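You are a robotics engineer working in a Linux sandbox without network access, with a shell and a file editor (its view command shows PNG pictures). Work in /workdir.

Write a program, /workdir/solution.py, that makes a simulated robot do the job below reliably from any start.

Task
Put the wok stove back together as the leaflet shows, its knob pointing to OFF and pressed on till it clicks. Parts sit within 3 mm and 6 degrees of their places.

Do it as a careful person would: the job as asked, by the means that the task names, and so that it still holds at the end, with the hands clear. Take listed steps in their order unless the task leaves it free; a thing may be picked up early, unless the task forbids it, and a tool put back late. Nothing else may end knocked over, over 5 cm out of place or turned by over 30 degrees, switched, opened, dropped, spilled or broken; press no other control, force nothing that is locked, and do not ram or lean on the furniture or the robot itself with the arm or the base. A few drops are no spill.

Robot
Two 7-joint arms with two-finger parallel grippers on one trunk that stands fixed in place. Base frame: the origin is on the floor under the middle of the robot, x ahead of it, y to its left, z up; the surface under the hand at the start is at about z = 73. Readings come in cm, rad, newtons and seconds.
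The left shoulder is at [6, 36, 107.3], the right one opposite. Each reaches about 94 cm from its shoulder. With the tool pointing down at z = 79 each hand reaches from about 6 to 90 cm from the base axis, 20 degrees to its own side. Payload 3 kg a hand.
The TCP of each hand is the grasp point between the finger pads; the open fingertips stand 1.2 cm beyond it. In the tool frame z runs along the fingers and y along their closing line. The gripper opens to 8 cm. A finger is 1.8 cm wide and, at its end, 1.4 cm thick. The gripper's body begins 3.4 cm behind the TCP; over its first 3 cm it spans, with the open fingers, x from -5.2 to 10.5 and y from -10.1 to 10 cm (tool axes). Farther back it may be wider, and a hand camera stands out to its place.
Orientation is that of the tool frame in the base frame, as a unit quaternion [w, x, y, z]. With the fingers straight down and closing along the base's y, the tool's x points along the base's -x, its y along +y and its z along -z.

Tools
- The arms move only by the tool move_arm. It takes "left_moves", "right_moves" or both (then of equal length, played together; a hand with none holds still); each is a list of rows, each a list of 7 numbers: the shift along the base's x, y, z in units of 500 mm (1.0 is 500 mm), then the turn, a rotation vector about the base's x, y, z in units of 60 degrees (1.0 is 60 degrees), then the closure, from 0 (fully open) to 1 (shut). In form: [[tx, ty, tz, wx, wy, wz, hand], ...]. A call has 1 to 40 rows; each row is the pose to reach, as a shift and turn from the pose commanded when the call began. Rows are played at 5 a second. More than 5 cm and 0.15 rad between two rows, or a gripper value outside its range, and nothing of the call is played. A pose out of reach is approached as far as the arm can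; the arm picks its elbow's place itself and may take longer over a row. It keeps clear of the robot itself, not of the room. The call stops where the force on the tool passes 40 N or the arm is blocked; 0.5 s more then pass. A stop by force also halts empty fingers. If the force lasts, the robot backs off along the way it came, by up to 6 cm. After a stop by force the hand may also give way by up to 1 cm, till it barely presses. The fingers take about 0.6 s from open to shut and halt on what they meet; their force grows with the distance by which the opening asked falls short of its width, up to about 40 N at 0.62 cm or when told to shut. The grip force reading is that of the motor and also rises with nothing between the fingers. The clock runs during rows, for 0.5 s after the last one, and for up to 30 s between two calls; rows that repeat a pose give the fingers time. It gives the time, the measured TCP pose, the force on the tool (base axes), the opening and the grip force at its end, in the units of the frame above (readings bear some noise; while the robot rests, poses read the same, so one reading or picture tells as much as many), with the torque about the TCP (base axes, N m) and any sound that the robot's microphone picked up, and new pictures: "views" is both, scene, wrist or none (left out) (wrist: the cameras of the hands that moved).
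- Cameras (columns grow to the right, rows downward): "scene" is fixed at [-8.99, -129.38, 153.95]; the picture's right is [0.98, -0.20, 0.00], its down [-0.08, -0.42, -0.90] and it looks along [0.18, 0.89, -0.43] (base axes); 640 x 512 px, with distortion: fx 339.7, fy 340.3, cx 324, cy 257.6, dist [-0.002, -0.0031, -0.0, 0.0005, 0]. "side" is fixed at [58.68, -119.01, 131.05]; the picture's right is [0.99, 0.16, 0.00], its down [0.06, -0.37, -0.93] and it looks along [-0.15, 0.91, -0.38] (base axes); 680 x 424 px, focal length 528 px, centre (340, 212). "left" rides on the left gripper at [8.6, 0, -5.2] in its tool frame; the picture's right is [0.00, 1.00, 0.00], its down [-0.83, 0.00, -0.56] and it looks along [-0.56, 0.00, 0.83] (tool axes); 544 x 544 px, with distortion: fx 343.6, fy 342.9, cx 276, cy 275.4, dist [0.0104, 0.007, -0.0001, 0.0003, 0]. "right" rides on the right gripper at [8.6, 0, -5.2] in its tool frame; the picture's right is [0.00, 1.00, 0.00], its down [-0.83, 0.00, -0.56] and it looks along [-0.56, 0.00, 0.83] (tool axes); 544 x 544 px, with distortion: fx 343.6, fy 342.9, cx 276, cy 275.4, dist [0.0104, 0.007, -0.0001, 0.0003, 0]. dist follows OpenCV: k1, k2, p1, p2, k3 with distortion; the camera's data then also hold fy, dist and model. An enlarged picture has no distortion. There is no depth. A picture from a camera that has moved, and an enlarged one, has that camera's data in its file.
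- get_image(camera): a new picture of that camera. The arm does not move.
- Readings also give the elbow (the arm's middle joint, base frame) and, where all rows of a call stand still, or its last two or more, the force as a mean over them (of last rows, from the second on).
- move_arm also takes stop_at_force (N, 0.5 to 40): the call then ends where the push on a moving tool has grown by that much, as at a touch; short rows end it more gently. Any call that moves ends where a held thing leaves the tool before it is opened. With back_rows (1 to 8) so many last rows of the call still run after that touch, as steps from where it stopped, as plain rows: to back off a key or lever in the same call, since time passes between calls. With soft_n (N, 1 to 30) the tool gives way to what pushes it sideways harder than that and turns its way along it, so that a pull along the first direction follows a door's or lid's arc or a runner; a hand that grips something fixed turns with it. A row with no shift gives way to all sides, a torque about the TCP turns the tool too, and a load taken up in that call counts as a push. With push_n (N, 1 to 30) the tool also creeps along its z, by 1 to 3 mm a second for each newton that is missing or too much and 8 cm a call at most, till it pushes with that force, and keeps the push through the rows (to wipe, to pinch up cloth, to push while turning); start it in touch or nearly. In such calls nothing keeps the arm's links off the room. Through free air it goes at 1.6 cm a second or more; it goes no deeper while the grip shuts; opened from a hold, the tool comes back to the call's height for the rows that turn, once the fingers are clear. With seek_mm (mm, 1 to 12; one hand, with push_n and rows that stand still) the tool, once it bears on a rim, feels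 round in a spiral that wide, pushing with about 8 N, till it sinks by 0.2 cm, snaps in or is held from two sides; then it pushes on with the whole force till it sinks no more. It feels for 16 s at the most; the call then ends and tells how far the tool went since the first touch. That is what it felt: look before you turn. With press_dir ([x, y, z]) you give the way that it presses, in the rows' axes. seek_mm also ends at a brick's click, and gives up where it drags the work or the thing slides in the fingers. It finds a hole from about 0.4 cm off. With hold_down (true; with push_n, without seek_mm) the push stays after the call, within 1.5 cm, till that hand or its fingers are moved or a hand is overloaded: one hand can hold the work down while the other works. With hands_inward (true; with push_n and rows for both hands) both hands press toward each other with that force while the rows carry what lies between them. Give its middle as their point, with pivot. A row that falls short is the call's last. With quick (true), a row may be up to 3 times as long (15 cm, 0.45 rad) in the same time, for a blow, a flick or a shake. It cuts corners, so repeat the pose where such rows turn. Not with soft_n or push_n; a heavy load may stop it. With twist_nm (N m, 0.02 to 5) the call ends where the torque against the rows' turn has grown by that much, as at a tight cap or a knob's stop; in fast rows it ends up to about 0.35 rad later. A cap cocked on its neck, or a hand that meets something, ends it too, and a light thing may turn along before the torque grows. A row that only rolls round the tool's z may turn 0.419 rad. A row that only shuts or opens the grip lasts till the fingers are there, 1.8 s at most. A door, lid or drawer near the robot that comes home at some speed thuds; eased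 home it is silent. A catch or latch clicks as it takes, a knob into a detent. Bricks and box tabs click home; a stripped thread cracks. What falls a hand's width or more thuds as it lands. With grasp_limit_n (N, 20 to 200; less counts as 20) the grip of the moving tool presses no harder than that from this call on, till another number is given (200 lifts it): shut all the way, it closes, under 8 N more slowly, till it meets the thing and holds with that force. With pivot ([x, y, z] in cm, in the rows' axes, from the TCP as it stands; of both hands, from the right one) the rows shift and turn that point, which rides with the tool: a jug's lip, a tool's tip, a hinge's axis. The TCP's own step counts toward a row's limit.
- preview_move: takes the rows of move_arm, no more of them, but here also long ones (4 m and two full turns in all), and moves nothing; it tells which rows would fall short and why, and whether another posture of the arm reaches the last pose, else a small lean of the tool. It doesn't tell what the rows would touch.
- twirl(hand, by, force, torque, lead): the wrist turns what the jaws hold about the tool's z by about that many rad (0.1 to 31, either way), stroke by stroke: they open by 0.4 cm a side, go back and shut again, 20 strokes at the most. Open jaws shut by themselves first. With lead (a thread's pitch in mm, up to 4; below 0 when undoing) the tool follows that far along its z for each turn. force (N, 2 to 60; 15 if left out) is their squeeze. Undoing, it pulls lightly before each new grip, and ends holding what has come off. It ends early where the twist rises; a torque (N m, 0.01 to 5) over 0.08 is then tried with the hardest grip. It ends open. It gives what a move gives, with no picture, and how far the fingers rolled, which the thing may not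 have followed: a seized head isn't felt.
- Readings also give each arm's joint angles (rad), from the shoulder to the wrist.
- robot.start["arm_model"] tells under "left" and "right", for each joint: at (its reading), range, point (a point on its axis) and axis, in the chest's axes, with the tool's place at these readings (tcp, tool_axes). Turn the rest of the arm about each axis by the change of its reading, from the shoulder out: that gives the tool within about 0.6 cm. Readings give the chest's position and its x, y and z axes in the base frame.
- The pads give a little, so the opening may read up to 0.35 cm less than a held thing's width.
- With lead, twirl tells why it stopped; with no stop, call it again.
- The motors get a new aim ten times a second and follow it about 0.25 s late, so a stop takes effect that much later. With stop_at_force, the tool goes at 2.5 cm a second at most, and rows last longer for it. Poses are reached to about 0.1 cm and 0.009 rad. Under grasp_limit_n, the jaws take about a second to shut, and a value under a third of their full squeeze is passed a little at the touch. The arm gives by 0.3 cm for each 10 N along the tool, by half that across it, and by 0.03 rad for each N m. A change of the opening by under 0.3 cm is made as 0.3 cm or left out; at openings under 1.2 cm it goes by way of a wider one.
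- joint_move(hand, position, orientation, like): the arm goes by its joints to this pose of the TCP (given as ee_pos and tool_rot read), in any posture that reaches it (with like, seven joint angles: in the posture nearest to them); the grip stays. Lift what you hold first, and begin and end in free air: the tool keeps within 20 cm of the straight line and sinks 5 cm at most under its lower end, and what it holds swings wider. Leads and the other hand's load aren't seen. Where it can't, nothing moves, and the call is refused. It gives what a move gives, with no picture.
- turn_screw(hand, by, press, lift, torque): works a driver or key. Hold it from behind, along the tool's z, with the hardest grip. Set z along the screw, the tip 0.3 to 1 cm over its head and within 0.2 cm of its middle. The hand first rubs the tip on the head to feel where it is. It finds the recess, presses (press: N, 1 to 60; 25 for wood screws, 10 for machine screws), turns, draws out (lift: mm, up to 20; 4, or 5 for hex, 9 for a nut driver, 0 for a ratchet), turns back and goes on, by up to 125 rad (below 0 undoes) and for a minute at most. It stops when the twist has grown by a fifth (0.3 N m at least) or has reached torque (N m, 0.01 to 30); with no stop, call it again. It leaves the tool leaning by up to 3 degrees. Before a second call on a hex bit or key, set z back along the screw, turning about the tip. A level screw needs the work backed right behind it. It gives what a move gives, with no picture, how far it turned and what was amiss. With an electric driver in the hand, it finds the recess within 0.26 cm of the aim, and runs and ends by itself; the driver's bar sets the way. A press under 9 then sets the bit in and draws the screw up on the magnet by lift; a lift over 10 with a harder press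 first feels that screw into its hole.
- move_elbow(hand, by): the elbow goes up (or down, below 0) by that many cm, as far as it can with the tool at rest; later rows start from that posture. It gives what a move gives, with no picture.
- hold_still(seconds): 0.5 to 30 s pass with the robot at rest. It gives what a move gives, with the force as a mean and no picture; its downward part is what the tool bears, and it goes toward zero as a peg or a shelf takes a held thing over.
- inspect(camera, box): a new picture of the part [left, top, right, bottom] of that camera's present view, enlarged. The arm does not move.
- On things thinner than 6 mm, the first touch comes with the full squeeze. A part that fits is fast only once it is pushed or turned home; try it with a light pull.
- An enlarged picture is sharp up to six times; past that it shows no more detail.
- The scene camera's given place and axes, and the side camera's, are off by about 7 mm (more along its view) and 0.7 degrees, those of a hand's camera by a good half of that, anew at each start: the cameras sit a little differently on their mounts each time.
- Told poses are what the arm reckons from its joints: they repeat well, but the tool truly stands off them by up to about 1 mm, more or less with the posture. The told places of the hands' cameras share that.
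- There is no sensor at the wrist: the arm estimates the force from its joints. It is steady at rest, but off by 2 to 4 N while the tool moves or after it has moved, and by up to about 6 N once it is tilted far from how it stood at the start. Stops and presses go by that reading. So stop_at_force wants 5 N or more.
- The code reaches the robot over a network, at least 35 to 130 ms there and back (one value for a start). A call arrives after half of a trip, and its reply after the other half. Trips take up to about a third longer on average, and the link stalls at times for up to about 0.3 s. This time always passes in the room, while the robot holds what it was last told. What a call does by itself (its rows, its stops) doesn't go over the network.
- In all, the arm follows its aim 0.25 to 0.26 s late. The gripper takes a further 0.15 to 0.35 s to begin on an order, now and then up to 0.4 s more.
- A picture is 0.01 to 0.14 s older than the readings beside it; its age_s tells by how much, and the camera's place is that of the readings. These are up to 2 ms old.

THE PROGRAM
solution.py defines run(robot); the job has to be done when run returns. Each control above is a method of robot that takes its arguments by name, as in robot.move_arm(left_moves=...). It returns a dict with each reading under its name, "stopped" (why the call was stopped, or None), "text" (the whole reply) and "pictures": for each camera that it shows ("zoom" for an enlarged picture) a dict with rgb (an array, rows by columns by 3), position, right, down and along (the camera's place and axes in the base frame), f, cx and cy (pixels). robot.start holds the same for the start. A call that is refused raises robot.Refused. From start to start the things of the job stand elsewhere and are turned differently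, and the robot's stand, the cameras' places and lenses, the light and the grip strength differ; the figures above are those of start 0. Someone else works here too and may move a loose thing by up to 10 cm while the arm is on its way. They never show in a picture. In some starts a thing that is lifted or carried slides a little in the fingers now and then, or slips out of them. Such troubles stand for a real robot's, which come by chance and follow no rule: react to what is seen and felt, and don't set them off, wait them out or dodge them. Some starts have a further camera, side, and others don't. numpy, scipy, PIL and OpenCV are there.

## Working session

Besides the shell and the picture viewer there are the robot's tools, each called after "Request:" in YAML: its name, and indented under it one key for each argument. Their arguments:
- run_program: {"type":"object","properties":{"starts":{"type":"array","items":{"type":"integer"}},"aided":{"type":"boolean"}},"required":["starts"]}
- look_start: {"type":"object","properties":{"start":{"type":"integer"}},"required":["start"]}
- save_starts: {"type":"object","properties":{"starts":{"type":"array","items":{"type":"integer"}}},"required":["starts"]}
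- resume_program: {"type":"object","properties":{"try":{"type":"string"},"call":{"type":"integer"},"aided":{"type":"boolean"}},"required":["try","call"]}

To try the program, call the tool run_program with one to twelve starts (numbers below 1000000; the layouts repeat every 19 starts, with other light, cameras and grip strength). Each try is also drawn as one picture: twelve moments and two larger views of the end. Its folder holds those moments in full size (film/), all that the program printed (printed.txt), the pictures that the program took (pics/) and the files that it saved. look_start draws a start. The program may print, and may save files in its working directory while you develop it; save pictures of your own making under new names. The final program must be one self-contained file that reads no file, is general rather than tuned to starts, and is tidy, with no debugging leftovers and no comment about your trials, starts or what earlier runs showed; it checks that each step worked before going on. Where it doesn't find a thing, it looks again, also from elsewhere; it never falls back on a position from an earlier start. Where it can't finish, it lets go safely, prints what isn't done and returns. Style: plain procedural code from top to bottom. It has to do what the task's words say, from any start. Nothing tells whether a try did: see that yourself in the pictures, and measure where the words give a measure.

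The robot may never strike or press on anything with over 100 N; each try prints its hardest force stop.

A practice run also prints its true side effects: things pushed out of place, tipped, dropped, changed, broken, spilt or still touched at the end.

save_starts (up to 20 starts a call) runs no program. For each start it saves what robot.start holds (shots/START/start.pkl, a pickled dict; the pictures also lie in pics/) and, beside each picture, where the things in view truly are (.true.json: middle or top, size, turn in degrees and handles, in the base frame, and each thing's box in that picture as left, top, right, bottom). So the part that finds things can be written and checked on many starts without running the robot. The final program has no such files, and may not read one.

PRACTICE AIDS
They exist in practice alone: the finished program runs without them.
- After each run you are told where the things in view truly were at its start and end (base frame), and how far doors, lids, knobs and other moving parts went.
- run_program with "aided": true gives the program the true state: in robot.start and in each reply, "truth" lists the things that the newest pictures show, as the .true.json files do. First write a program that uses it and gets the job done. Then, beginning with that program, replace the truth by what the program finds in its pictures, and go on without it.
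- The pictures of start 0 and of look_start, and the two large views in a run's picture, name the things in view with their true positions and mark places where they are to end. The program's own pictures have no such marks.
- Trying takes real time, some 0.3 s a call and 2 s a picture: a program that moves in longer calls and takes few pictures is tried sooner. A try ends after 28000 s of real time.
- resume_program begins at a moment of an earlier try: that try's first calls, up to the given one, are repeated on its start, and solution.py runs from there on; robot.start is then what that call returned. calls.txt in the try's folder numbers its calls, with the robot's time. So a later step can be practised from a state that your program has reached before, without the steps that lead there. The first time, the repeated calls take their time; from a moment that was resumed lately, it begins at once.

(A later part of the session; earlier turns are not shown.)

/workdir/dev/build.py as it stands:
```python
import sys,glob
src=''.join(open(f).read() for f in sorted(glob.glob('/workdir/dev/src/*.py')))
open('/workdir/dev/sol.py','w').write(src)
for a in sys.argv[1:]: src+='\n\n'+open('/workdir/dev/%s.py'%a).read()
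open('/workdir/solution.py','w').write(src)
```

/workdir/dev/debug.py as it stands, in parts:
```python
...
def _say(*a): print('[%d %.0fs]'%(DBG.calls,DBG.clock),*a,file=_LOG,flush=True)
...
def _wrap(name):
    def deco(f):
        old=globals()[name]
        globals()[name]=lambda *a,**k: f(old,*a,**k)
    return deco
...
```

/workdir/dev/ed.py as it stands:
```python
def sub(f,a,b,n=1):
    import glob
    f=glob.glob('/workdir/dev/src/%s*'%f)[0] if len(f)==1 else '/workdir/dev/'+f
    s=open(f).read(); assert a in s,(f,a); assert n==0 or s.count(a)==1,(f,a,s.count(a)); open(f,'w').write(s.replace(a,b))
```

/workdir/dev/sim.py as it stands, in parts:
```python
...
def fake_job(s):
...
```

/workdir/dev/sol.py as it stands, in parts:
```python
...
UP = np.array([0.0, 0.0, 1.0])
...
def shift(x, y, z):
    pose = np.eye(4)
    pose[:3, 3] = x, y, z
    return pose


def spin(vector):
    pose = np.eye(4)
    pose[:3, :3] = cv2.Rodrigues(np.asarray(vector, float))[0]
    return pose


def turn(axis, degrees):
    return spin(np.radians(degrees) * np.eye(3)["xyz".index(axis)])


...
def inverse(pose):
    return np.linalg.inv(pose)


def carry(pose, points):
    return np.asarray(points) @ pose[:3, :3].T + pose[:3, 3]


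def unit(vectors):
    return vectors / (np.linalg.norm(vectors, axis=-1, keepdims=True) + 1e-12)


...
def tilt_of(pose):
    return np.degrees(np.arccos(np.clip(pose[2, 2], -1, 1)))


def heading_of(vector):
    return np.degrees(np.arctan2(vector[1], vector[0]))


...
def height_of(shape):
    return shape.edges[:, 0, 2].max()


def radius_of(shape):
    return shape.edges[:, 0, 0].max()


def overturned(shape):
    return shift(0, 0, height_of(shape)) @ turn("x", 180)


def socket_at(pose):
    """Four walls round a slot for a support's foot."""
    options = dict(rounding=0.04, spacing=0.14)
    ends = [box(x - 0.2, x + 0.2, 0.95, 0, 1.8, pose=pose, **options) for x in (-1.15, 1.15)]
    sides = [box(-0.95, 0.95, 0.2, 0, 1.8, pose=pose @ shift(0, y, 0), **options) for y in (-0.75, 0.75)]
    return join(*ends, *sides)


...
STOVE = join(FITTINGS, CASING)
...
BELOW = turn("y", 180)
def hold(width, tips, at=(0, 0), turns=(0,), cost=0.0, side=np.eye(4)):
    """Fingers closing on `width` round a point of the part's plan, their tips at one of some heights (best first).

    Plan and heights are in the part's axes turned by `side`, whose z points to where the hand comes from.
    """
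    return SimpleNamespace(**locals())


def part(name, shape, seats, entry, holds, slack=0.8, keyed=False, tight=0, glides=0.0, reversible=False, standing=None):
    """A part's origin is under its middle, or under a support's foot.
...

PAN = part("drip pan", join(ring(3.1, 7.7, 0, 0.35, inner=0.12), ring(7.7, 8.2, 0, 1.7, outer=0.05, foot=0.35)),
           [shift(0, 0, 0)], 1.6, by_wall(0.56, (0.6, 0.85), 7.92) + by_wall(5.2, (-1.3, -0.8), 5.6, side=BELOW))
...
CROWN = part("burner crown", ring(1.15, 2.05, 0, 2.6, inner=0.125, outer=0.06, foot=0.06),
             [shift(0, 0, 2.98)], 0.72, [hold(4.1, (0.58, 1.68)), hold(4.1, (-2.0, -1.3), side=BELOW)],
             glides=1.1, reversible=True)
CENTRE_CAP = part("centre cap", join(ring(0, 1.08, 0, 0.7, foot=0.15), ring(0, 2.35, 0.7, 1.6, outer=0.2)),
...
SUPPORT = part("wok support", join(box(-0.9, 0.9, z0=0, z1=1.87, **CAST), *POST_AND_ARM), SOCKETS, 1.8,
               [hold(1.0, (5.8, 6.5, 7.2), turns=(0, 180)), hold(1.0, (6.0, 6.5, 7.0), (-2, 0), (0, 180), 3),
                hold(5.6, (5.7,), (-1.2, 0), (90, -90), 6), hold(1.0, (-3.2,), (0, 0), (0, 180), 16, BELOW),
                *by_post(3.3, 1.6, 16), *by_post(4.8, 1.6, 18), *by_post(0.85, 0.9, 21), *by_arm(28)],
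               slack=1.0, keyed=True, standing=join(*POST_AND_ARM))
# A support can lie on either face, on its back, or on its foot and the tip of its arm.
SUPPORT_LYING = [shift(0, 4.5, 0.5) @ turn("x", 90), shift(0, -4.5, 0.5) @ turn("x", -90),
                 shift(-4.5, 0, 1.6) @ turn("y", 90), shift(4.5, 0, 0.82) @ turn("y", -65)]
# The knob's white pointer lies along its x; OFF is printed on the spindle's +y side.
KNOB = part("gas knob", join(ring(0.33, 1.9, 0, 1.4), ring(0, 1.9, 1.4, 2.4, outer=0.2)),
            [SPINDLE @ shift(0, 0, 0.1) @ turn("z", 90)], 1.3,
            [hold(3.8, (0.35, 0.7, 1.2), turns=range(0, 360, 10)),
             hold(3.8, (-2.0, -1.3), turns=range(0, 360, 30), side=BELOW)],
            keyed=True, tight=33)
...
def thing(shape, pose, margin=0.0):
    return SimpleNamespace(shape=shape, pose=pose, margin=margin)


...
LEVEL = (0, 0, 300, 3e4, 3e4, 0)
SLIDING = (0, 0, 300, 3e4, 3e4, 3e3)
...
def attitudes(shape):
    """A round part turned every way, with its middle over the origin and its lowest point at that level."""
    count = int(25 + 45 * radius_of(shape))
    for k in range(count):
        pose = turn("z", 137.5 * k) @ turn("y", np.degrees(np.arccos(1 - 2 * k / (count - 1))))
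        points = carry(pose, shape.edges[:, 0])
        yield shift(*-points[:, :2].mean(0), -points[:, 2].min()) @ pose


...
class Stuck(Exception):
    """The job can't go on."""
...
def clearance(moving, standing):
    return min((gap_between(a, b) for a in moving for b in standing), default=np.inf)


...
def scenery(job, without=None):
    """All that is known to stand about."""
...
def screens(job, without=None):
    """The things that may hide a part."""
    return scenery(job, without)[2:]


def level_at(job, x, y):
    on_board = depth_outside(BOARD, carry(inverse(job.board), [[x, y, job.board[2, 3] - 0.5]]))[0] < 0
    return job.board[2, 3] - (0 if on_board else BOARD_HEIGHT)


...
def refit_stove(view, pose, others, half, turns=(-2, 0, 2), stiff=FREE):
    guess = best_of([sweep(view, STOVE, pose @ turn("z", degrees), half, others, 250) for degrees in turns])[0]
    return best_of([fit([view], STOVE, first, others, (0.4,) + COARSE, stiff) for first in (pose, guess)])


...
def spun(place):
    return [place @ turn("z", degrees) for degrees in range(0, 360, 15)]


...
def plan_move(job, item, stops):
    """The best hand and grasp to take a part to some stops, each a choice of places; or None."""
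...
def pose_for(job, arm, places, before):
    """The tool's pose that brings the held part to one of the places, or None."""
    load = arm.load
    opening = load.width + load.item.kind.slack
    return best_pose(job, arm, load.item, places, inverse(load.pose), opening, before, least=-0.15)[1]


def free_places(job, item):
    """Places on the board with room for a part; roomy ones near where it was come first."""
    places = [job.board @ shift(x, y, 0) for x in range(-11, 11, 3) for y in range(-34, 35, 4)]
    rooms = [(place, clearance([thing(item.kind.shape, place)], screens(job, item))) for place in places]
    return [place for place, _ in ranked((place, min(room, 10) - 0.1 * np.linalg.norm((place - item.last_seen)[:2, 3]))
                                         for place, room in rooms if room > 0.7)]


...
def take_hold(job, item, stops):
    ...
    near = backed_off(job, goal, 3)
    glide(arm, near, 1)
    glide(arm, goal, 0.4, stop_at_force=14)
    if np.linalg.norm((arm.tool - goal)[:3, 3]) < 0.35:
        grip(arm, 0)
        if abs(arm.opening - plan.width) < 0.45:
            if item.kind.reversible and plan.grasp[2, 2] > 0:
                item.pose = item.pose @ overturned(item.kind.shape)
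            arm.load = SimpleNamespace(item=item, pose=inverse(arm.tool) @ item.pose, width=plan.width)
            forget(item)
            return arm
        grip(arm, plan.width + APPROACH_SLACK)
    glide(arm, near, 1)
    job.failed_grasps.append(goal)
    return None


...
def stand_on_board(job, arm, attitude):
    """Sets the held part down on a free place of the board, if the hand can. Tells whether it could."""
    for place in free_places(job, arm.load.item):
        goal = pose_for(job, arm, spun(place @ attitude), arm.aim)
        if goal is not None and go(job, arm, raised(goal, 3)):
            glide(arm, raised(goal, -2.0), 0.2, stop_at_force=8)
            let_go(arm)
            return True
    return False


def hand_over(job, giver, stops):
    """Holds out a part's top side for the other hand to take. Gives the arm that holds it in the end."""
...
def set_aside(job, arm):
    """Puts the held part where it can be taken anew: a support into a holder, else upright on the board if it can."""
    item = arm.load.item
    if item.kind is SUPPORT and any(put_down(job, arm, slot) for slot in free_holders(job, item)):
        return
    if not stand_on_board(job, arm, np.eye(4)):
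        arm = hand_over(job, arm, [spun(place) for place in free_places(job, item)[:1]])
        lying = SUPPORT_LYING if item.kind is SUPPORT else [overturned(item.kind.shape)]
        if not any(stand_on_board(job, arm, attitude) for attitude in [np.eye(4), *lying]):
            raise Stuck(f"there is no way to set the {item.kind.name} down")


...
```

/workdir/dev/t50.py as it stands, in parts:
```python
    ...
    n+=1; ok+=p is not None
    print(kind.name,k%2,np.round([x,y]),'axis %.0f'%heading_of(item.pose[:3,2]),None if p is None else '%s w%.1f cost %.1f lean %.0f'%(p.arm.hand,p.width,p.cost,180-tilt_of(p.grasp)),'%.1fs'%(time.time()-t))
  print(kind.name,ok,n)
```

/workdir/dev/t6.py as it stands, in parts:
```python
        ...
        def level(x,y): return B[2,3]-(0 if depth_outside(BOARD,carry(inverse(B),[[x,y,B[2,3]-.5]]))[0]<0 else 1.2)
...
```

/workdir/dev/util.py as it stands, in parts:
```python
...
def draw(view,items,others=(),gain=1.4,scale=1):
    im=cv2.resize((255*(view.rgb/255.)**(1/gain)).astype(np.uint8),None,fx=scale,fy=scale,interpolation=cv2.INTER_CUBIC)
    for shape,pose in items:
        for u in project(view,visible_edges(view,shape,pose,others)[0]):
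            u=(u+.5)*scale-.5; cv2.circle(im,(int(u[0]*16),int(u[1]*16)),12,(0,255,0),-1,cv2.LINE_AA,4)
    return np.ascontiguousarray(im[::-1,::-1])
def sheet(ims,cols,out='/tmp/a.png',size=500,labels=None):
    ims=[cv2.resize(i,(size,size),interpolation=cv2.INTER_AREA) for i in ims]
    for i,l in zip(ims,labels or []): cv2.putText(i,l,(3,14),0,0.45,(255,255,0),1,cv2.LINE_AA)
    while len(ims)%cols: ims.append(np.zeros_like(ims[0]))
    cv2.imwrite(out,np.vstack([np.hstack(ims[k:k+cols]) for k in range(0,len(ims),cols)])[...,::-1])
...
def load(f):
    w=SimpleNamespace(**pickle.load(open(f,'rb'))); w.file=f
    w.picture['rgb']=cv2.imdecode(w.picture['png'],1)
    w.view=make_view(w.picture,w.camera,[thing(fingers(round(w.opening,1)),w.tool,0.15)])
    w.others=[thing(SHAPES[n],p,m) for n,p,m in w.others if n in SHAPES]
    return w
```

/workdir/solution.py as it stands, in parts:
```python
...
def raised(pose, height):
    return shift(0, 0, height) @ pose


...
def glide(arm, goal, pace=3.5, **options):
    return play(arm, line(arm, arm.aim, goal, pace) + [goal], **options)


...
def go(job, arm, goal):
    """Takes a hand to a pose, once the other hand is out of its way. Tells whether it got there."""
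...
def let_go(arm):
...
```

View /tmp/a.png

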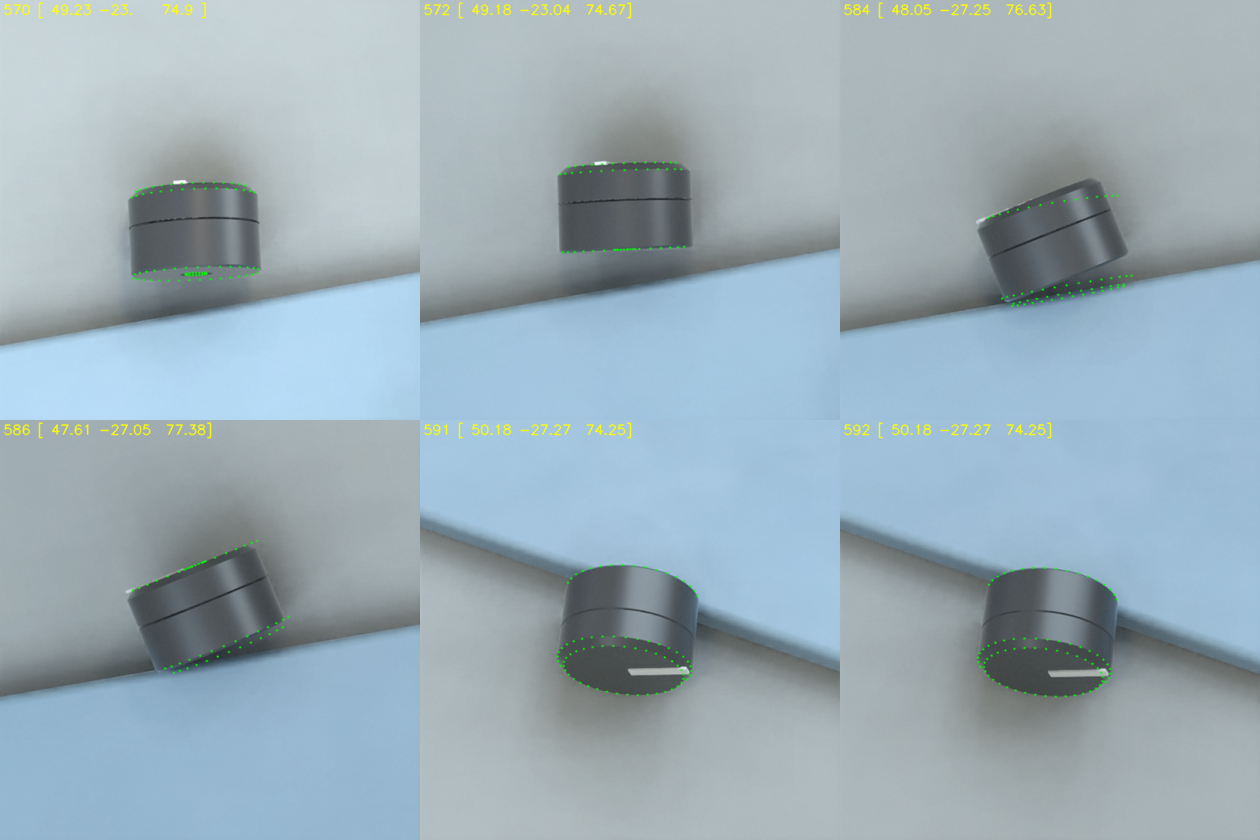

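```bash
cd /workdir/runs && grep -l "BEGIN stand_on_board" 05[5-9]*/log.txt 06*/log.txt 2>/dev/null | while read f; do echo $f; grep -E "stand_on_board|hand_over|set_aside" $f | cut -c1-60 | tr '\n' ';' | sed 's/\[[0-9]* [0-9]*s\] //g' | cut -c1-600; echo; done; cat ../dev/ed.py
```

```text
057_start110/log.txt
BEGIN hand_over right;END hand_over left;BEGIN set_aside;END set_aside None;BEGIN hand_over left;END hand_over right;BEGIN hand_over left;END hand_over left;BEGIN set_aside;BEGIN stand_on_board;END stand_on_board False;BEGIN hand_over left;END hand_over left;BEGIN stand_on_board;END stand_on_board False;BEGIN stand_on_board;END stand_on_board True;END set_aside None;BEGIN hand_over left;END hand_over right;

060_start115/log.txt
BEGIN hand_over left;END hand_over right;BEGIN set_aside;BEGIN stand_on_board;END stand_on_board True;END set_aside None;BEGIN hand_over left;END hand_over left;BEGIN set_aside;BEGIN stand_on_board;END stand_on_board False;BEGIN hand_over left;END hand_over right;BEGIN stand_on_board;END stand_on_board True;END set_aside None;

062_start21/log.txt
BEGIN set_aside;BEGIN stand_on_board;END stand_on_board True;END set_aside None;BEGIN set_aside;BEGIN stand_on_board;END stand_on_board False;BEGIN hand_over right;END hand_over left;BEGIN stand_on_board;END stand_on_board True;END set_aside None;BEGIN set_aside;BEGIN stand_on_board;END stand_on_board False;BEGIN hand_over right;END hand_over left;BEGIN stand_on_board;END stand_on_board True;END set_aside None;

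062_start25/log.txt
BEGIN set_aside;BEGIN stand_on_board;END stand_on_board True;END set_aside None;

062_start33/log.txt
BEGIN set_aside;BEGIN stand_on_board;END stand_on_board False;BEGIN hand_over left;END hand_over right;BEGIN stand_on_board;

def sub(f,a,b,n=1):
    import glob
    f=glob.glob('/workdir/dev/src/%s*'%f)[0] if len(f)==1 else '/workdir/dev/'+f
    s=open(f).read(); assert a in s,(f,a); assert n==0 or s.count(a)==1,(f,a,s.count(a)); open(f,'w').write(s.replace(a,b))
```

```bash
cd /workdir/dev && python3 - <<'EOF'
from ed import sub
sub('a','''PAN = part("drip pan"''','''def by_side(radius, height, spins):
    """Holds on a drum that has fallen on its side: across its wall, or by its faces."""
    sides = [turn("z", degrees) @ turn("y", 90) for degrees in spins]
    return [hold(width, (tips,), (-height / 2, 0), turns, cost, side) for side in sides for width, tips, turns, cost in
            [(2 * radius, -0.8, (0,), 14), (2 * radius, -0.8, (180,), 22), (height, 0.0, (90, -90), 24)]]


PAN = part("drip pan"''')
sub('a','''[hold(4.1, (0.58, 1.68)), hold(4.1, (-2.0, -1.3), side=BELOW)],
             glides=1.1, reversible=True)''','''[hold(4.1, (0.58, 1.68)), hold(4.1, (-2.0, -1.3), side=BELOW), *by_side(2.05, 2.6, (0,))],
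             glides=1.1, reversible=True)''')
sub('a','''turns=range(0, 360, 30), side=BELOW)],''','''turns=range(0, 360, 30), side=BELOW), *by_side(1.9, 2.4, range(0, 360, 30))],''')
sub('a','''# A support can lie on either face, on its back, or on its foot and the tip of its arm.
SUPPORT_LYING = [shift(0, 4.5, 0.5) @ turn("x", 90), shift(0, -4.5, 0.5) @ turn("x", -90),
                 shift(-4.5, 0, 1.6) @ turn("y", 90), shift(4.5, 0, 0.82) @ turn("y", -65)]
''','')
sub('a','''def socket_at(pose):''','''def grounded(shape, pose):
    """The pose, shifted to have the shape's middle over the origin and its lowest point at that level."""
    points = carry(pose, shape.edges[:, 0])
    return shift(*-points[:, :2].mean(0), -points[:, 2].min()) @ pose


def socket_at(pose):''')
sub('c','''    """A round part turned every way, with its middle over the origin and its lowest point at that level."""
    count = int(25 + 45 * radius_of(shape))
    for k in range(count):
        pose = turn("z", 137.5 * k) @ turn("y", np.degrees(np.arccos(1 - 2 * k / (count - 1))))
        points = carry(pose, shape.edges[:, 0])
        yield shift(*-points[:, :2].mean(0), -points[:, 2].min()) @ pose
''','''    """A round part turned every way."""
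    tilts = np.degrees(np.arccos(np.linspace(1, -1, int(25 + 45 * radius_of(shape)))))
    return [grounded(shape, turn("z", 137.5 * k) @ turn("y", tilt)) for k, tilt in enumerate(tilts)]
''')
sub('g','''arm.load = SimpleNamespace(item=item, pose=inverse(arm.tool) @ item.pose, width=plan.width)''','''arm.load = SimpleNamespace(item=item, pose=inverse(arm.tool) @ item.pose, width=plan.width, lay=item.pose)''')
sub('g','''    for place in free_places(job, arm.load.item):
        goal = pose_for(job, arm, spun(place @ attitude), arm.aim)
''','''    attitude = grounded(arm.load.item.kind.shape, attitude)
    for place in free_places(job, arm.load.item):
        goal = pose_for(job, arm, [pose @ attitude for pose in spun(place)], arm.aim)
''')
sub('g','''    if not stand_on_board(job, arm, np.eye(4)):
        arm = hand_over(job, arm, [spun(place) for place in free_places(job, item)[:1]])
        lying = SUPPORT_LYING if item.kind is SUPPORT else [overturned(item.kind.shape)]
        if not any(stand_on_board(job, arm, attitude) for attitude in [np.eye(4), *lying]):
            raise Stuck(f"there is no way to set the {item.kind.name} down")
''','''    # A drum that is let go on its rim, leaning by 40 degrees, settles on its foot.
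    leaning = spin(np.radians(40) * unit(np.cross(UP, inverse(arm.load.pose)[:3, 2])))
    if stand_on_board(job, arm, np.eye(4)) or item.kind in (CROWN, KNOB) and stand_on_board(job, arm, leaning):
        return
    arm = hand_over(job, arm, [spun(place) for place in free_places(job, item)[:1]])
    if not (stand_on_board(job, arm, np.eye(4)) or stand_on_board(job, arm, arm.load.lay)):
        raise Stuck(f"there is no way to set the {item.kind.name} down")
''')
EOF
python3 build.py
cat > t51.py <<'EOF'
from sim import *
import sys,time
rng=np.random.default_rng(1)
def feasible(job,arm,att):
    att=grounded(arm.load.item.kind.shape,att)
    for place in free_places(job,arm.load.item)[:25]:
        if pose_for(job,arm,[p@att for p in spun(place)],arm.aim) is not None: return True
    return False
for kind in (KNOB,CROWN):
  ok=0;n=0;miss=[]
  for k in range(24):
    job=fake_job(int(rng.integers(19)))
    item=[i for i in job.items if i.kind is kind][0]
    for i in job.items[:job.items.index(item)]: i.seated=True
    h,r=height_of(kind.shape),radius_of(kind.shape)
    while True:
        x,y=rng.uniform(45,84),rng.uniform(-42,42)
        if k%2: 
            d=rng.choice(3); g=rng.uniform(1.3,3.5)
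            x,y=(job.stove[:2,3]+[(-15.7-g,rng.uniform(-13,13)),(rng.uniform(-15,10),12.9+g),(rng.uniform(-15,10),-12.9-g)][d])
        item.pose=shift(x,y,level_at(job,x,y)+r)@turn('z',rng.uniform(0,360))@turn('y',90)@turn('z',rng.uniform(0,360))@shift(0,0,-h/2)
        if clearance([thing(kind.shape,item.pose)],scenery(job,item))>-0.1 and clearance([thing(kind.shape,item.pose)],screens(job,item))>0: break
    t=time.time(); p=plan_move(job,item,[]); t=time.time()-t
    n+=1; ok+=p is not None; extra=''
    if p:
        arm=p.arm; P=item.pose; tool=P@p.grasp
        if kind.reversible and p.grasp[2,2]>0: P=P@overturned(kind.shape)
        arm.load=SimpleNamespace(item=item,pose=inverse(tool)@P,width=p.width,lay=P); item.last_seen=P; arm.aim=tool
        leaning = spin(np.radians(40) * unit(np.cross(UP, inverse(arm.load.pose)[:3, 2])))
        extra=[feasible(job,arm,a) for a in (np.eye(4),leaning,P)], 'cam side %.1f'%inverse(arm.load.pose)[2,0]
    print(kind.name,k%2,np.round([x,y]),None if p is None else '%s w%.1f cost %.1f lean %.0f'%(p.arm.hand,p.width,p.cost,180-tilt_of(p.grasp)),'%.1fs'%t,extra)
  print(kind.name,ok,n)
job=fake_job(4); item=job.items[4]
for i in job.items[:4]: i.seated=True
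t=time.time(); print(plan_move(job,item,[]),time.time()-t)
EOF
OMP_NUM_THREADS=1 python3 t51.py
```

```text
gas knob 0 [ 82. -30.] right w3.8 cost 17.7 lean 110 1.2s ([False, True, True], 'cam side 0.9')
gas knob 1 [51. -4.] right w2.4 cost 24.2 lean 90 5.8s ([False, False, True], 'cam side 0.0')
gas knob 0 [ 53. -20.] right w3.8 cost 14.6 lean 90 4.6s ([False, True, True], 'cam side 1.0')
gas knob 1 [61. 24.] left w2.4 cost 25.5 lean 90 3.0s ([False, False, True], 'cam side 0.0')
gas knob 0 [47.  2.] right w3.8 cost 6.8 lean 40 4.0s ([True, True, True], 'cam side -0.6')
gas knob 1 [74. 14.] None 3.0s 
gas knob 0 [70. 18.] left w3.8 cost 25.3 lean 110 2.5s ([False, False, True], 'cam side -0.9')
gas knob 1 [ 76. -18.] right w2.4 cost 29.5 lean 90 5.3s ([False, False, True], 'cam side 0.0')
gas knob 0 [46. 15.] right w3.8 cost 7.5 lean 140 4.3s ([False, False, True], 'cam side 0.6')
gas knob 1 [ 56. -18.] right w3.8 cost 8.6 lean 40 3.8s ([True, True, True], 'cam side -0.6')
gas knob 0 [ 45. -20.] right w3.8 cost 6.7 lean 40 3.3s ([True, True, True], 'cam side -0.6')
gas knob 1 [56.  1.] left w2.4 cost 26.4 lean 90 5.3s ([False, False, True], 'cam side 0.0')
gas knob 0 [ 66. -26.] right w3.8 cost 6.9 lean 140 1.0s ([False, False, True], 'cam side 0.6')
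gas knob 1 [50.  3.] right w3.8 cost 7.6 lean 30 3.3s ([True, True, True], 'cam side -0.5')
gas knob 0 [ 56. -16.] right w3.8 cost 6.2 lean 140 3.2s ([False, False, True], 'cam side 0.6')
gas knob 1 [50.  1.] right w3.8 cost 6.5 lean 30 2.2s ([True, True, True], 'cam side -0.5')
gas knob 0 [ 64. -24.] right w3.8 cost 23.3 lean 90 2.2s ([False, False, True], 'cam side -1.0')
gas knob 1 [ 74. -12.] right w3.8 cost 7.1 lean 140 3.2s ([False, False, True], 'cam side 0.6')
gas knob 0 [ 74. -26.] right w3.8 cost 14.3 lean 90 3.1s ([False, True, True], 'cam side 1.0')
gas knob 1 [ 62. -18.] None 7.3s 
gas knob 0 [53. 41.] left w3.8 cost 7.7 lean 50 3.3s ([False, True, True], 'cam side -0.8')
gas knob 1 [66. 13.] None 5.8s 
gas knob 0 [53. 34.] left w3.8 cost 16.7 lean 90 4.0s ([False, True, True], 'cam side 1.0')
gas knob 1 [51.  6.] left w2.4 cost 25.2 lean 90 6.5s ([False, False, True], 'cam side 0.0')
gas knob 21 24
burner crown 0 [69. 30.] left w2.6 cost 24.0 lean 90 3.2s ([False, False, True], 'cam side 0.0')
burner crown 1 [78. 13.] left w2.6 cost 26.3 lean 90 2.8s ([False, False, True], 'cam side 0.0')
burner crown 0 [ 73. -19.] right w4.1 cost 25.8 lean 100 1.5s ([False, True, True], 'cam side 1.0')
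burner crown 1 [51.  1.] right w2.6 cost 25.7 lean 90 4.0s ([False, False, True], 'cam side -0.0')
burner crown 0 [ 46. -35.] right w4.1 cost 7.8 lean 140 2.5s ([True, True, True], 'cam side -0.6')
burner crown 1 [56. -1.] left w4.1 cost 9.9 lean 150 2.8s ([True, True, True], 'cam side -0.5')
burner crown 0 [76. 35.] left w4.1 cost 7.9 lean 50 1.3s ([False, True, True], 'cam side -0.8')
burner crown 1 [78. 24.] left w4.1 cost 15.1 lean 140 1.7s ([True, True, True], 'cam side -0.6')
burner crown 0 [ 51. -19.] right w4.1 cost 7.1 lean 40 2.3s ([True, True, True], 'cam side -0.6')
burner crown 1 [75. 14.] None 3.5s 
burner crown 0 [ 68. -37.] right w4.1 cost 5.1 lean 130 0.7s ([True, True, True], 'cam side 0.8')
burner crown 1 [51. -3.] left w4.1 cost 7.3 lean 150 2.4s ([True, True, True], 'cam side -0.5')
burner crown 0 [56. 27.] left w2.6 cost 28.2 lean 90 5.4s ([False, False, True], 'cam side 0.0')
burner crown 1 [71. -8.] right w2.6 cost 24.6 lean 90 3.4s ([False, False, True], 'cam side 0.0')
burner crown 0 [53. 23.] left w2.6 cost 25.1 lean 90 4.6s ([False, False, True], 'cam side 0.0')
burner crown 1 [56. -0.] left w4.1 cost 6.4 lean 150 1.4s ([True, True, True], 'cam side -0.5')
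burner crown 0 [47. 28.] right w4.1 cost 22.7 lean 100 3.3s ([False, True, True], 'cam side -1.0')
burner crown 1 [64. 13.] None 5.2s 
burner crown 0 [ 62. -32.] right w4.1 cost 5.8 lean 40 1.1s ([True, True, True], 'cam side -0.6')
burner crown 1 [55. 15.] left w4.1 cost 6.5 lean 50 1.3s ([True, True, True], 'cam side 0.8')
burner crown 0 [82. 39.] left w4.1 cost 12.6 lean 40 0.9s ([True, True, True], 'cam side -0.6')
burner crown 1 [ 78. -17.] None 2.2s 
burner crown 0 [ 49. -24.] right w4.1 cost 6.9 lean 140 2.5s ([True, True, True], 'cam side -0.6')
burner crown 1 [72. 13.] left w2.6 cost 30.9 lean 90 5.0s ([False, False, True], 'cam side 0.0')
burner crown 21 24
None 1.0475516319274902
```

```bash
cd /workdir/dev && cat > laytest.py <<'EOF'
DBG.dropped=set()
@_wrap('put_down')
def _(old,job,arm,slot=None):
    item=arm.load.item
    if item.kind not in (CROWN,KNOB) or item.kind.name in DBG.dropped: return old(job,arm,slot)
    DBG.dropped.add(item.kind.name)
    rng=DBG.rng=getattr(DBG,'rng',None) or np.random.default_rng(int(1e5*job.stove[0,3])%10000)
    for _ in range(200):
        x,y=job.stove[:2,3]+[rng.uniform(-22,5),rng.choice([-1,1])*rng.uniform(16,26)]
        att=shift(x,y,level_at(job,x,y)+1.2)@turn('z',rng.uniform(0,360))@grounded(item.kind.shape,turn('y',78))
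        if clearance([thing(item.kind.shape,att)],scenery(job,item))<0.8: continue
        goal=pose_for(job,arm,spun(att),arm.aim)
        if goal is not None and go(job,arm,raised(goal,1)) and glide(arm,goal): break
    else: return old(job,arm,slot)
    let_go(arm); item.last_seen,item.pose,item.astray=item.pose,None,True
    _say('DROPPED on purpose',item.kind.name,item.last_seen[:3,3])
    raise Dropped
@_wrap('assemble')
def _(old,job):
    job.spare=[i for i in job.items if i.kind is SUPPORT]; [setattr(i,'seated',True) or setattr(i,'seat',inverse(job.stove)@(i.pose if i.pose is not None else shift(0,0,0))) for i in job.spare]
    old(job)
EOF
python3 build.py debug laytest
```

```text
(no output)
```

Request:
run_program:
  starts: [21]

```text
start 21: the program ran to its end; ended at 780 s after 448 calls; force stops 0; side effects: none; picture: runs/064_start21/film.png
truly, at the start (base frame, cm): drip pan middle [72.4, 22.4, 75.0], turned 85.0 degrees; burner base middle [77.8, -22.5, 76.5], turned -90.0 degrees; flame ring middle [77.8, -35.5, 74.9], turned -90.0 degrees; ring cap middle [62.6, -39.6, 74.9], turned -85.0 degrees; burner crown middle [66.3, -22.5, 75.5], turned -90.0 degrees; centre cap middle [48.9, -21.0, 74.0], turned -147.0 degrees; wok support middle [58.6, 34.0, 78.8], turned 0.0 degrees; wok support middle [58.6, 28.5, 78.8], turned 0.0 degrees; wok support middle [58.6, 23.0, 78.8], turned 0.0 degrees; wok support middle [58.6, 17.5, 78.8], turned 0.0 degrees; gas knob middle [48.2, -31.4, 74.2], turned 57.0 degrees; wok stove middle [67.9, -2.0, 78.6], turned -90.0 degrees; blue draining board middle [67.3, -2.0, 74.5], turned -90.0 degrees
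truly, at the end (base frame, cm): drip pan middle [69.0, -2.2, 82.0], turned 88.0 degrees; burner base middle [68.9, -2.1, 83.6], turned -89.0 degrees; flame ring middle [69.0, -2.2, 84.3], turned -89.0 degrees; ring cap middle [69.0, -2.1, 85.0], turned -85.0 degrees; burner crown middle [69.0, -2.1, 85.5], turned 174.0 degrees; centre cap middle [69.0, -2.1, 86.9], turned -176.0 degrees; wok support middle [58.6, 34.0, 78.8], turned 0.0 degrees; wok support middle [58.6, 28.5, 78.8], turned 0.0 degrees; wok support middle [58.6, 23.0, 78.8], turned 0.0 degrees; wok support middle [58.6, 18.0, 78.8], turned 0.0 degrees; gas knob middle [56.0, -2.3, 82.5], turned -90.0 degrees
```

```bash
cd /workdir/runs && awk '/DROPPED on purpose/{c=1} c' 064_start21/log.txt | grep -v -E "stove|press|measure centre|plan centre" | cut -c1-150 | head -70; tail -3 064_start21/log.txt; grep -n "support middle" -o -r 064_start21/*.txt | head -2
```

```text
[202 339s] DROPPED on purpose burner crown [51.7  23.71 77.43]
[209 357s]   measure burner crown [0.74, 0.81] OK [47.32 21.54 72.91] t0.4 h45.3 moved [ 0.02  0.02 -2.12] 170.9deg
[211 362s]   measure burner crown [0.71, 0.71] OK [47.33 21.57 73.03] t0.3 h45.3 moved [0.02 0.03 0.13] 0.2deg
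[211 362s] END rummage burner crown [51.7  23.71] [47.33 21.57 73.03] t0.3 h45.3 5s
[211 362s] plan burner crown left w4.1 cost 1.0 yaw -15 lean 0 [ 0.   -0.    1.78] reach 34.9 (0.2s)
[211 362s] plan burner crown left w4.1 cost 1.2 yaw -15 lean 0 [ 0.   -0.    1.78] reach 34.9 (0.3s)
[215 372s]   measure burner crown [0.83] OK [47.34 21.47 73.01] t0.3 h45.2 moved [ 0.01 -0.09 -0.02] 0.2deg
[215 372s] plan burner crown left w4.1 cost 0.2 yaw -15 lean 0 [0.   0.   1.78] reach 34.9 (0.2s)
[218 376s]   measure burner crown [0.87] OK [47.35 21.43 73.01] t0.1 h45.0 moved [ 0.01 -0.05 -0.01] 0.2deg
[222 384s] PICKED burner crown 4.05
[225 389s]   measure burner crown [0.93] OK [69.11 -2.12 87.93] t0.2 h45.0 moved [ 0.01 -0.09  0.02] 0.1deg
[229 392s]   measure burner crown [0.92] OK [68.92 -2.07 86.97] t0.1 h45.0 moved [ 0.03 -0.04 -0.04] 0.1deg
[236 400s] lower short -0.12 off [-0.03  0.04 -0.12] yaw -15 reach 7.2
[241 406s]   measure burner crown [0.88] OK [68.77 -2.03 84.24] t0.2 h45.0 moved [-0.04  0.02  0.18] 0.1deg
[241 406s] SEATED burner crown [-0.09  0.02  0.05] t0.2 h45.0
[253 435s] PICKED centre cap 4.53
[285 469s] lower short -0.40 off [ 0.   -0.02 -0.4 ] yaw 15 reach 5.5
[290 474s] SEATED centre cap [ 0.06 -0.02 -0.02] t0.3 h-30.4
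[290 474s] BEGIN check_rings
[293 477s]   measure ring cap [0.78] OK [69.14 -2.01 84.27] t0.1 h0.2 moved [ 0.03 -0.02 -0.01] 0.1deg
[293 477s] SEATED ring cap [ 0.03 -0.02 -0.01] t0.1 h0.2
[293 477s] END check_rings True
[293 477s] plan gas knob right w3.8 cost 0.5 yaw -3 lean 0 [ 0.   -0.    1.55] reach 36.0 (0.2s)
[293 477s] plan gas knob right w3.8 cost 2.7 yaw -3 lean 0 [ 0.   -0.    1.55] reach 36.0 (1.7s)
[296 485s]   measure gas knob [0.92] OK [ 48.27 -31.41  72.95] t0.4 h-122.5 moved [-0.05 -0.06  0.06] 0.4deg
[296 485s] plan gas knob right w3.8 cost 2.4 yaw -3 lean 0 [-0.   -0.    1.55] reach 36.2 (1.2s)
[299 491s]   measure gas knob [0.88] OK [ 48.28 -31.42  72.97] t0.6 h-122.1 moved [ 0.01 -0.01  0.02] 0.2deg
[303 498s] PICKED gas knob 3.75
[311 519s] DROPPED on purpose gas knob [55.8  15.65 77.28]
[317 536s]   measure gas knob [0.25, 0.3, 0.25] NO [51.59 16.28 78.2 ] t81.0 h42.8 moved [-1.18  0.03  1.31] 31.8deg
[318 536s]   measure gas knob [0.22, 0.27, 0.28] NO [54.35 16.16 76.96] t134.9 h-11.0 moved [-0.    0.01  2.49] 144.4deg
[319 536s]   measure gas knob [0.26, 0.83, 0.67] OK [55.38 15.98 75.58] t83.4 h-102.0 moved [-0.04 -0.5   2.82] 50.5deg
[320 536s]   measure gas knob [0.22, 0.54, 0.52] OK [50.45 17.2  75.62] t100.6 h114.9 moved [-1.85  2.    2.44] 51.6deg
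[324 549s]   measure gas knob [0.23, 0.25, 0.26] NO [53.8  16.29 78.26] t165.1 h138.1 moved [-0.64  0.13  2.77] 176.6deg
[325 549s]   measure gas knob [0.25, 0.5, 0.42] NO [53.71 16.06 74.64] t48.2 h-16.6 moved [ 0.38  0.07 -0.91] 20.2deg
[326 549s]   measure gas knob [0.31, 0.3, 0.3] NO [55.06 14.89 72.94] t59.1 h82.4 moved [ 0.16 -0.02 -0.36] 5.5deg
[327 549s]   measure gas knob [0.29, 0.32, 0.27] NO [54.84 16.14 74.45] t149.3 h85.3 moved [ 0.21 -1.02 -1.37] 41.5deg
[327 549s] END rummage gas knob [55.8  15.65] None 14s
[327 549s] survey (66, 22, 0, -15)
[330 559s]   measure gas knob [0.21, 0.37, 0.27] NO [53.35 15.56 73.21] t44.4 h-8.4 moved [-0.86 -0.44 -1.  ] 44.4deg
[330 559s] missing ['gas knob']
[330 559s] survey (64, -1, 0, -15)
[335 570s]   measure gas knob [0.27, 0.38, 0.32] NO [53.84 16.58 73.23] t36.7 h-4.9 moved [-0.69  0.58 -0.97] 36.7deg
[336 570s]   measure gas knob [0.36, 0.48, 0.47] NO [ 86.41 -18.97  74.14] t32.0 h0.6 moved [-1.69  1.13 -0.06] 32.0deg
[336 570s] missing ['gas knob']
[336 570s] survey (42, 1, 0, -30)
[342 583s]   measure gas knob [0.25, 0.39, 0.3] NO [54.16 16.76 73.59] t20.5 h-1.5 moved [-0.23  0.42 -0.61] 20.5deg
[342 583s] missing ['gas knob']
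[342 583s] survey (48, 38, 0, -25)
[345 588s]   measure gas knob [0.22, 0.32, 0.28] NO [54.61 16.23 74.08] t34.9 h-2.0 moved [ 0.37 -0.14 -0.12] 34.9deg
[346 588s]   measure gas knob [0.19, 0.22, 0.2] NO [22.97 46.95 73.17] t18.8 h0.2 moved [-0.93 -0.02  0.16] 18.8deg
[346 588s] missing ['gas knob']
[346 588s] survey (80, 12, -170, -35)
[350 598s]   measure gas knob [0.29, 0.49, 0.43] NO [54.77 16.1  74.92] t40.5 h-2.7 moved [0.53 0.1  0.72] 40.5deg
[351 598s]   measure gas knob [0.15, 0.36, 0.0] NO [58.77 24.55 74.68] t23.4 h1.6 moved [-1.98  2.04  0.48] 23.4deg
[351 598s] missing ['gas knob']
[351 598s] survey (72, 45, -60, -15)
[354 605s] missing ['gas knob']
[354 605s] survey (80, -12, 170, -35)
[359 618s]   measure gas knob [0.4, 0.56, 0.52] NO [ 92.65 -17.43  74.76] t36.3 h7.9 moved [-1.4   0.27  1.76] 36.3deg
[360 618s]   measure gas knob [0.47, 0.49, 0.38] NO [55.24 14.86 74.08] t11.2 h1.0 moved [ 0.37 -1.14 -0.12] 11.2deg
[361 618s]   measure gas knob [0.38, 0.48, 0.44] NO [ 94.1  -43.52  73.81] t46.4 h0.9 moved [ 1.28 -1.47  0.81] 46.4deg
[362 618s]   measure gas knob [0.26, 0.4, 0.32] NO [ 88.86 -15.66  74.36] t37.1 h1.7 moved [1.39 0.03 0.16] 37.1deg
[362 618s] missing ['gas knob']
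[362 618s] survey (66, -22, 0, -15)
[366 628s]   measure gas knob [0.42, 0.83, 0.69] NO [ 94.93 -19.46  73.45] t44.9 h1.8 moved [0.06 0.64 0.46] 44.9deg
[367 628s]   measure gas knob [0.51, 0.51, 0.48] NO [ 89.76 -30.13  73.86] t6.4 h-0.3 moved [-0.6   0.23  0.86] 6.4deg
[367 628s] missing ['gas knob']
[367 628s] survey (48, -38, 0, -25)
[370 633s]   measure gas knob [0.34, 0.53, 0.43] OK [ 84.28 -27.55  75.02] t45.6 h22.7 moved [-2.9   2.63  0.82] 45.6deg
[445 772s] SEATED ring cap [ 0.02 -0.05 -0.02] t0.2 h0.0
[445 772s] END check_rings True
[448 780s] cpu 111
```

```bash
cd /workdir/runs && awk '/^\[370 /{c=1} c' 064_start21/log.txt | grep -v -E " NO |missing" | cut -c1-160 | head -60
```

```text
[370 633s]   measure gas knob [0.34, 0.53, 0.43] OK [ 84.28 -27.55  75.02] t45.6 h22.7 moved [-2.9   2.63  0.82] 45.6deg
[372 636s]   measure gas knob [0.0, 0.53, 0.58] OK [ 86.37 -28.98  76.3 ] t134.9 h23.1 moved [ 2.09 -1.43  1.28] 179.4deg
[372 636s] survey (72, -45, 60, -15)
[383 654s]   measure gas knob [0.25, 0.88, 0.69] OK [55.43 16.11 75.82] t83.9 h-111.0 moved [-0.28 -0.33  0.35] 49.3deg
[385 661s]   measure gas knob [0.84, 0.7] OK [55.42 16.16 75.72] t83.9 h-110.9 moved [-0.    0.04 -0.1 ] 0.3deg
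[385 661s] END rummage gas knob [55.8  15.65] [55.42 16.16 75.72] t83.9 h-110.9 5s
[385 661s] plan gas knob left w3.8 cost 4.8 yaw -185 lean 30 [-0.    0.    1.84] reach 33.6 (2.4s)
[385 661s] plan gas knob right w3.8 cost 7.6 yaw 175 lean 30 [-0.    0.    1.84] reach 14.2 (3.1s)
[391 684s]   measure gas knob [0.84, 0.68] OK [55.51 16.04 75.73] t84.1 h-110.4 moved [ 0.08 -0.12  0.01] 0.4deg
[391 684s] plan gas knob right w3.8 cost 6.5 yaw 175 lean 30 [ 0.   -0.    1.84] reach 14.1 (2.7s)
[394 691s]   measure gas knob [0.86, 0.66] OK [55.47 16.09 75.8 ] t83.8 h-111.3 moved [-0.04  0.06  0.07] 0.3deg
[398 698s] PICKED gas knob 3.69
[398 698s] BEGIN set_aside
[398 698s] BEGIN stand_on_board
[401 708s] STOP stopped in row 18 (right hand): the force on the tool changed by as much as was asked; the commanded pose now lies on the row's line, as far alo
[405 714s] END stand_on_board True
[405 714s] END set_aside None
[405 714s] BEGIN check_rings
[408 722s]   stove 0.69 [69.01 -2.11 81.18] t0.0 h0.5 moved [-0.12 -0.16 -0.  ]
[409 722s]   measure ring cap [0.79] OK [69.04 -2.14 84.28] t0.2 h0.1 moved [ 0.03 -0.03 -0.  ] 0.2deg
[409 722s] SEATED ring cap [ 0.03 -0.03 -0.  ] t0.2 h-0.4
[409 722s] END check_rings True
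[409 722s] plan gas knob right w3.8 cost 0.0 yaw -0 lean 0 [0.   0.   1.55] reach 28.3 (0.2s)
[409 722s] plan gas knob right w3.8 cost 1.0 yaw 60 lean 0 [0.   0.   1.55] reach 28.3 (0.6s)
[412 728s]   measure gas knob [0.95, 0.73] OK [ 56.58 -27.56  74.15] t0.4 h46.8 moved [ 0.22  0.01 -0.21] 0.4deg
[412 728s] plan gas knob right w3.8 cost 0.4 yaw 77 lean 0 [ 0.   -0.    1.55] reach 28.2 (0.3s)
[415 733s]   measure gas knob [0.85, 0.62] OK [ 56.53 -27.54  74.15] t0.4 h46.7 moved [-0.04  0.03 -0.  ] 0.1deg
[419 740s] PICKED gas knob 3.75
[422 746s]   measure gas knob [0.78] OK [56.1  -2.17 84.61] t0.2 h89.5 moved [0.07 0.07 0.03] 0.1deg
[423 746s]   stove 0.51 [69.02 -2.25 81.18] t0.0 h0.0 moved [-0.11 -0.31  0.  ]
[426 749s]   measure gas knob [0.78] OK [55.99 -2.3  83.6 ] t0.1 h90.2 moved [-0.03  0.    0.01] 0.0deg
[427 749s]   stove 0.51 [69.05 -2.26 81.18] t0.0 h0.0 moved [-0.08 -0.31  0.  ]
[436 760s] SOUND heard snap
[437 761s] press [-0.02  0.07  0.01][-5.1 -0.3 13. ] [-0.04  0.08 -0.07][-5.1  1.8 16.5] [-0.04  0.08 -0.07][-2.8  3.5  1.8] 4
[437 761s] lower short -0.07 off [ 0.08  0.04 -0.07] yaw 121 reach 20.3
[442 767s]   measure gas knob [0.85] OK [56.03 -2.24 81.2 ] t0.3 h90.4 moved [-0.04  0.06 -0.01] 0.4deg
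[442 767s] SEATED gas knob [ 0.02  0.02 -0.08] t0.3 h0.4
[442 767s] BEGIN check_rings
[444 772s]   stove 0.72 [69.02 -2.08 81.18] t0.0 h0.5 moved [-0.12 -0.13 -0.  ]
[445 772s]   measure ring cap [0.8] OK [69.04 -2.12 84.26] t0.1 h0.5 moved [ 0.02 -0.05 -0.02] 0.2deg
[445 772s] SEATED ring cap [ 0.02 -0.05 -0.02] t0.2 h0.0
[445 772s] END check_rings True
[448 780s] cpu 111
```

```bash
cd /workdir/dev && grep " stove " ../runs/064_start21/log.txt | sed -n '11,16p' | cut -c1-100; cat > t52.py <<'EOF'
from util import *
for f in sorted(glob.glob('/workdir/runs/064_start21/v*_wide*.pkl'))[1:]:
    w=load(f); p,s=refit_stove(w.view,w.stove,[],1.0,(-1,0,1),LEVEL)
    print(f[-28:],w.hand,'%.2f'%s,(p-w.stove)[:3,3],'%.2f'%heading_of(p[:3,0]))
n=0;trig=[]
t=time.time()
for f in sorted(glob.glob('/workdir/runs/051_start12*/v*_stove.pkl')+glob.glob('/workdir/runs/064_start21/v4*_stove.pkl')):
    w=load(f); p,s=refit_stove(w.view,w.guess,w.others,0.6,(0,),SLIDING); n+=1
    if s<0.64:
        q,b=refit_stove(w.view,w.guess,w.others,3,range(-6,7,2),LEVEL)
        print(f[14:],'%.2f -> %.2f'%(s,b),(q-p)[:3,3],'%.2f'%(heading_of(q[:3,0])-heading_of(w.guess[:3,0])))
print(n,time.time()-t)
EOF
OMP_NUM_THREADS=1 python3 t52.py
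```

```text
[257 440s]   stove 0.85 [69.17 -1.98 81.18] t0.0 h0.0 moved [ 0.04 -0.03 -0.  ]
[261 444s]   stove 0.89 [69.16 -1.98 81.18] t0.0 h0.0 moved [ 0.03 -0.03 -0.  ]
[292 477s]   stove 0.84 [69.11 -1.98 81.18] t0.0 h0.0 moved [-0.02 -0.03 -0.  ]
[408 722s]   stove 0.69 [69.01 -2.11 81.18] t0.0 h0.5 moved [-0.12 -0.16 -0.  ]
[423 746s]   stove 0.51 [69.02 -2.25 81.18] t0.0 h0.0 moved [-0.11 -0.31  0.  ]
[427 749s]   stove 0.51 [69.05 -2.26 81.18] t0.0 h0.0 moved [-0.08 -0.31  0.  ]
art21/v316_wide_gas_knob.pkl left 0.54 [-0.24 -0.07 -0.  ] 0.75
art21/v323_wide_gas_knob.pkl left 0.55 [-0.3  -0.17 -0.  ] 0.71
art21/v380_wide_gas_knob.pkl left 0.54 [-0.26 -0.1  -0.  ] 0.69
051_start121/v419_stove.pkl 0.61 -> 0.62 [-0.  0. -0.] 0.05
051_start121/v423_stove.pkl 0.58 -> 0.60 [-0.01  0.   -0.  ] 0.12
051_start122/v379_stove.pkl 0.64 -> 0.64 [ 0.  0. -0.] 0.03
051_start122/v383_stove.pkl 0.63 -> 0.63 [ 0.  0. -0.] 0.03
051_start122/v411_stove.pkl 0.52 -> 0.53 [ 0.02  0.02 -0.  ] 0.24
051_start122/v415_stove.pkl 0.51 -> 0.52 [-0.  0.  0.] 0.04
051_start123/v399_stove.pkl 0.57 -> 0.58 [-0.02  0.04  0.  ] 0.23
051_start125/v401_stove.pkl 0.64 -> 0.65 [-0. -0. -0.] 0.03
051_start127/v417_stove.pkl 0.27 -> 0.34 [-0.09  0.22  0.  ] 1.32
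051_start128/v368_stove.pkl 0.63 -> 0.64 [-0. -0.  0.] -0.06
051_start128/v372_stove.pkl 0.62 -> 0.62 [ 0. -0. -0.] 0.02
051_start129/v446_stove.pkl 0.62 -> 0.62 [0. 0. 0.] -0.02
051_start129/v450_stove.pkl 0.61 -> 0.66 [-0.06 -0.07  0.  ] -0.51
064_start21/v423_stove.pkl 0.51 -> 0.84 [ 0.03  0.15 -0.  ] 0.67
064_start21/v427_stove.pkl 0.51 -> 0.89 [ 0.01  0.19 -0.  ] 0.75
213 25.285762310028076
```

```bash
cd /workdir/dev && python3 - <<'EOF'
from util import *
ims=[]
for f in ('051_start127/v417','051_start122/v415','064_start21/v423'):
    w=load(glob.glob('/workdir/runs/%s_stove.pkl'%f)[0]); ims.append(draw(w.view,[(STOVE,w.guess)],w.others,1.4))
sheet(ims,3,size=500)
EOF
grep -E "^\[(41[0-9]|42[0-9]) " ../runs/051_start127/log.txt | cut -c1-150
```

```text
[412 652s]   measure gas knob [0.81] OK [60.81  7.89 84.64] t0.6 h88.6 moved [-0.17  0.04  0.06] 0.5deg
[413 652s]   stove 0.68 [74.05  7.95 81.22] t0.0 h-0.2 moved [ 0.02 -0.07  0.  ]
[416 656s]   measure gas knob [0.8] OK [61.   7.9 83.6] t0.4 h89.9 moved [ 0.04 -0.04 -0.02] 0.2deg
[417 656s]   stove 0.27 [73.93  8.29 81.22] t0.0 h-0.2 moved [-0.1   0.27 -0.  ]
[428 669s] SOUND heard snap
[429 670s] press [ 0.02 -0.04  0.06][-6.1 -6.5 21.9] [-0.03 -0.08 -0.02][-6.4 -8.6 22.7] [-0.03 -0.08 -0.02][ 2.7 -1.3 -0.6] 6
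[429 670s] lower short -0.02 off [-0.08  0.04 -0.02] yaw 181 reach 9.9
```

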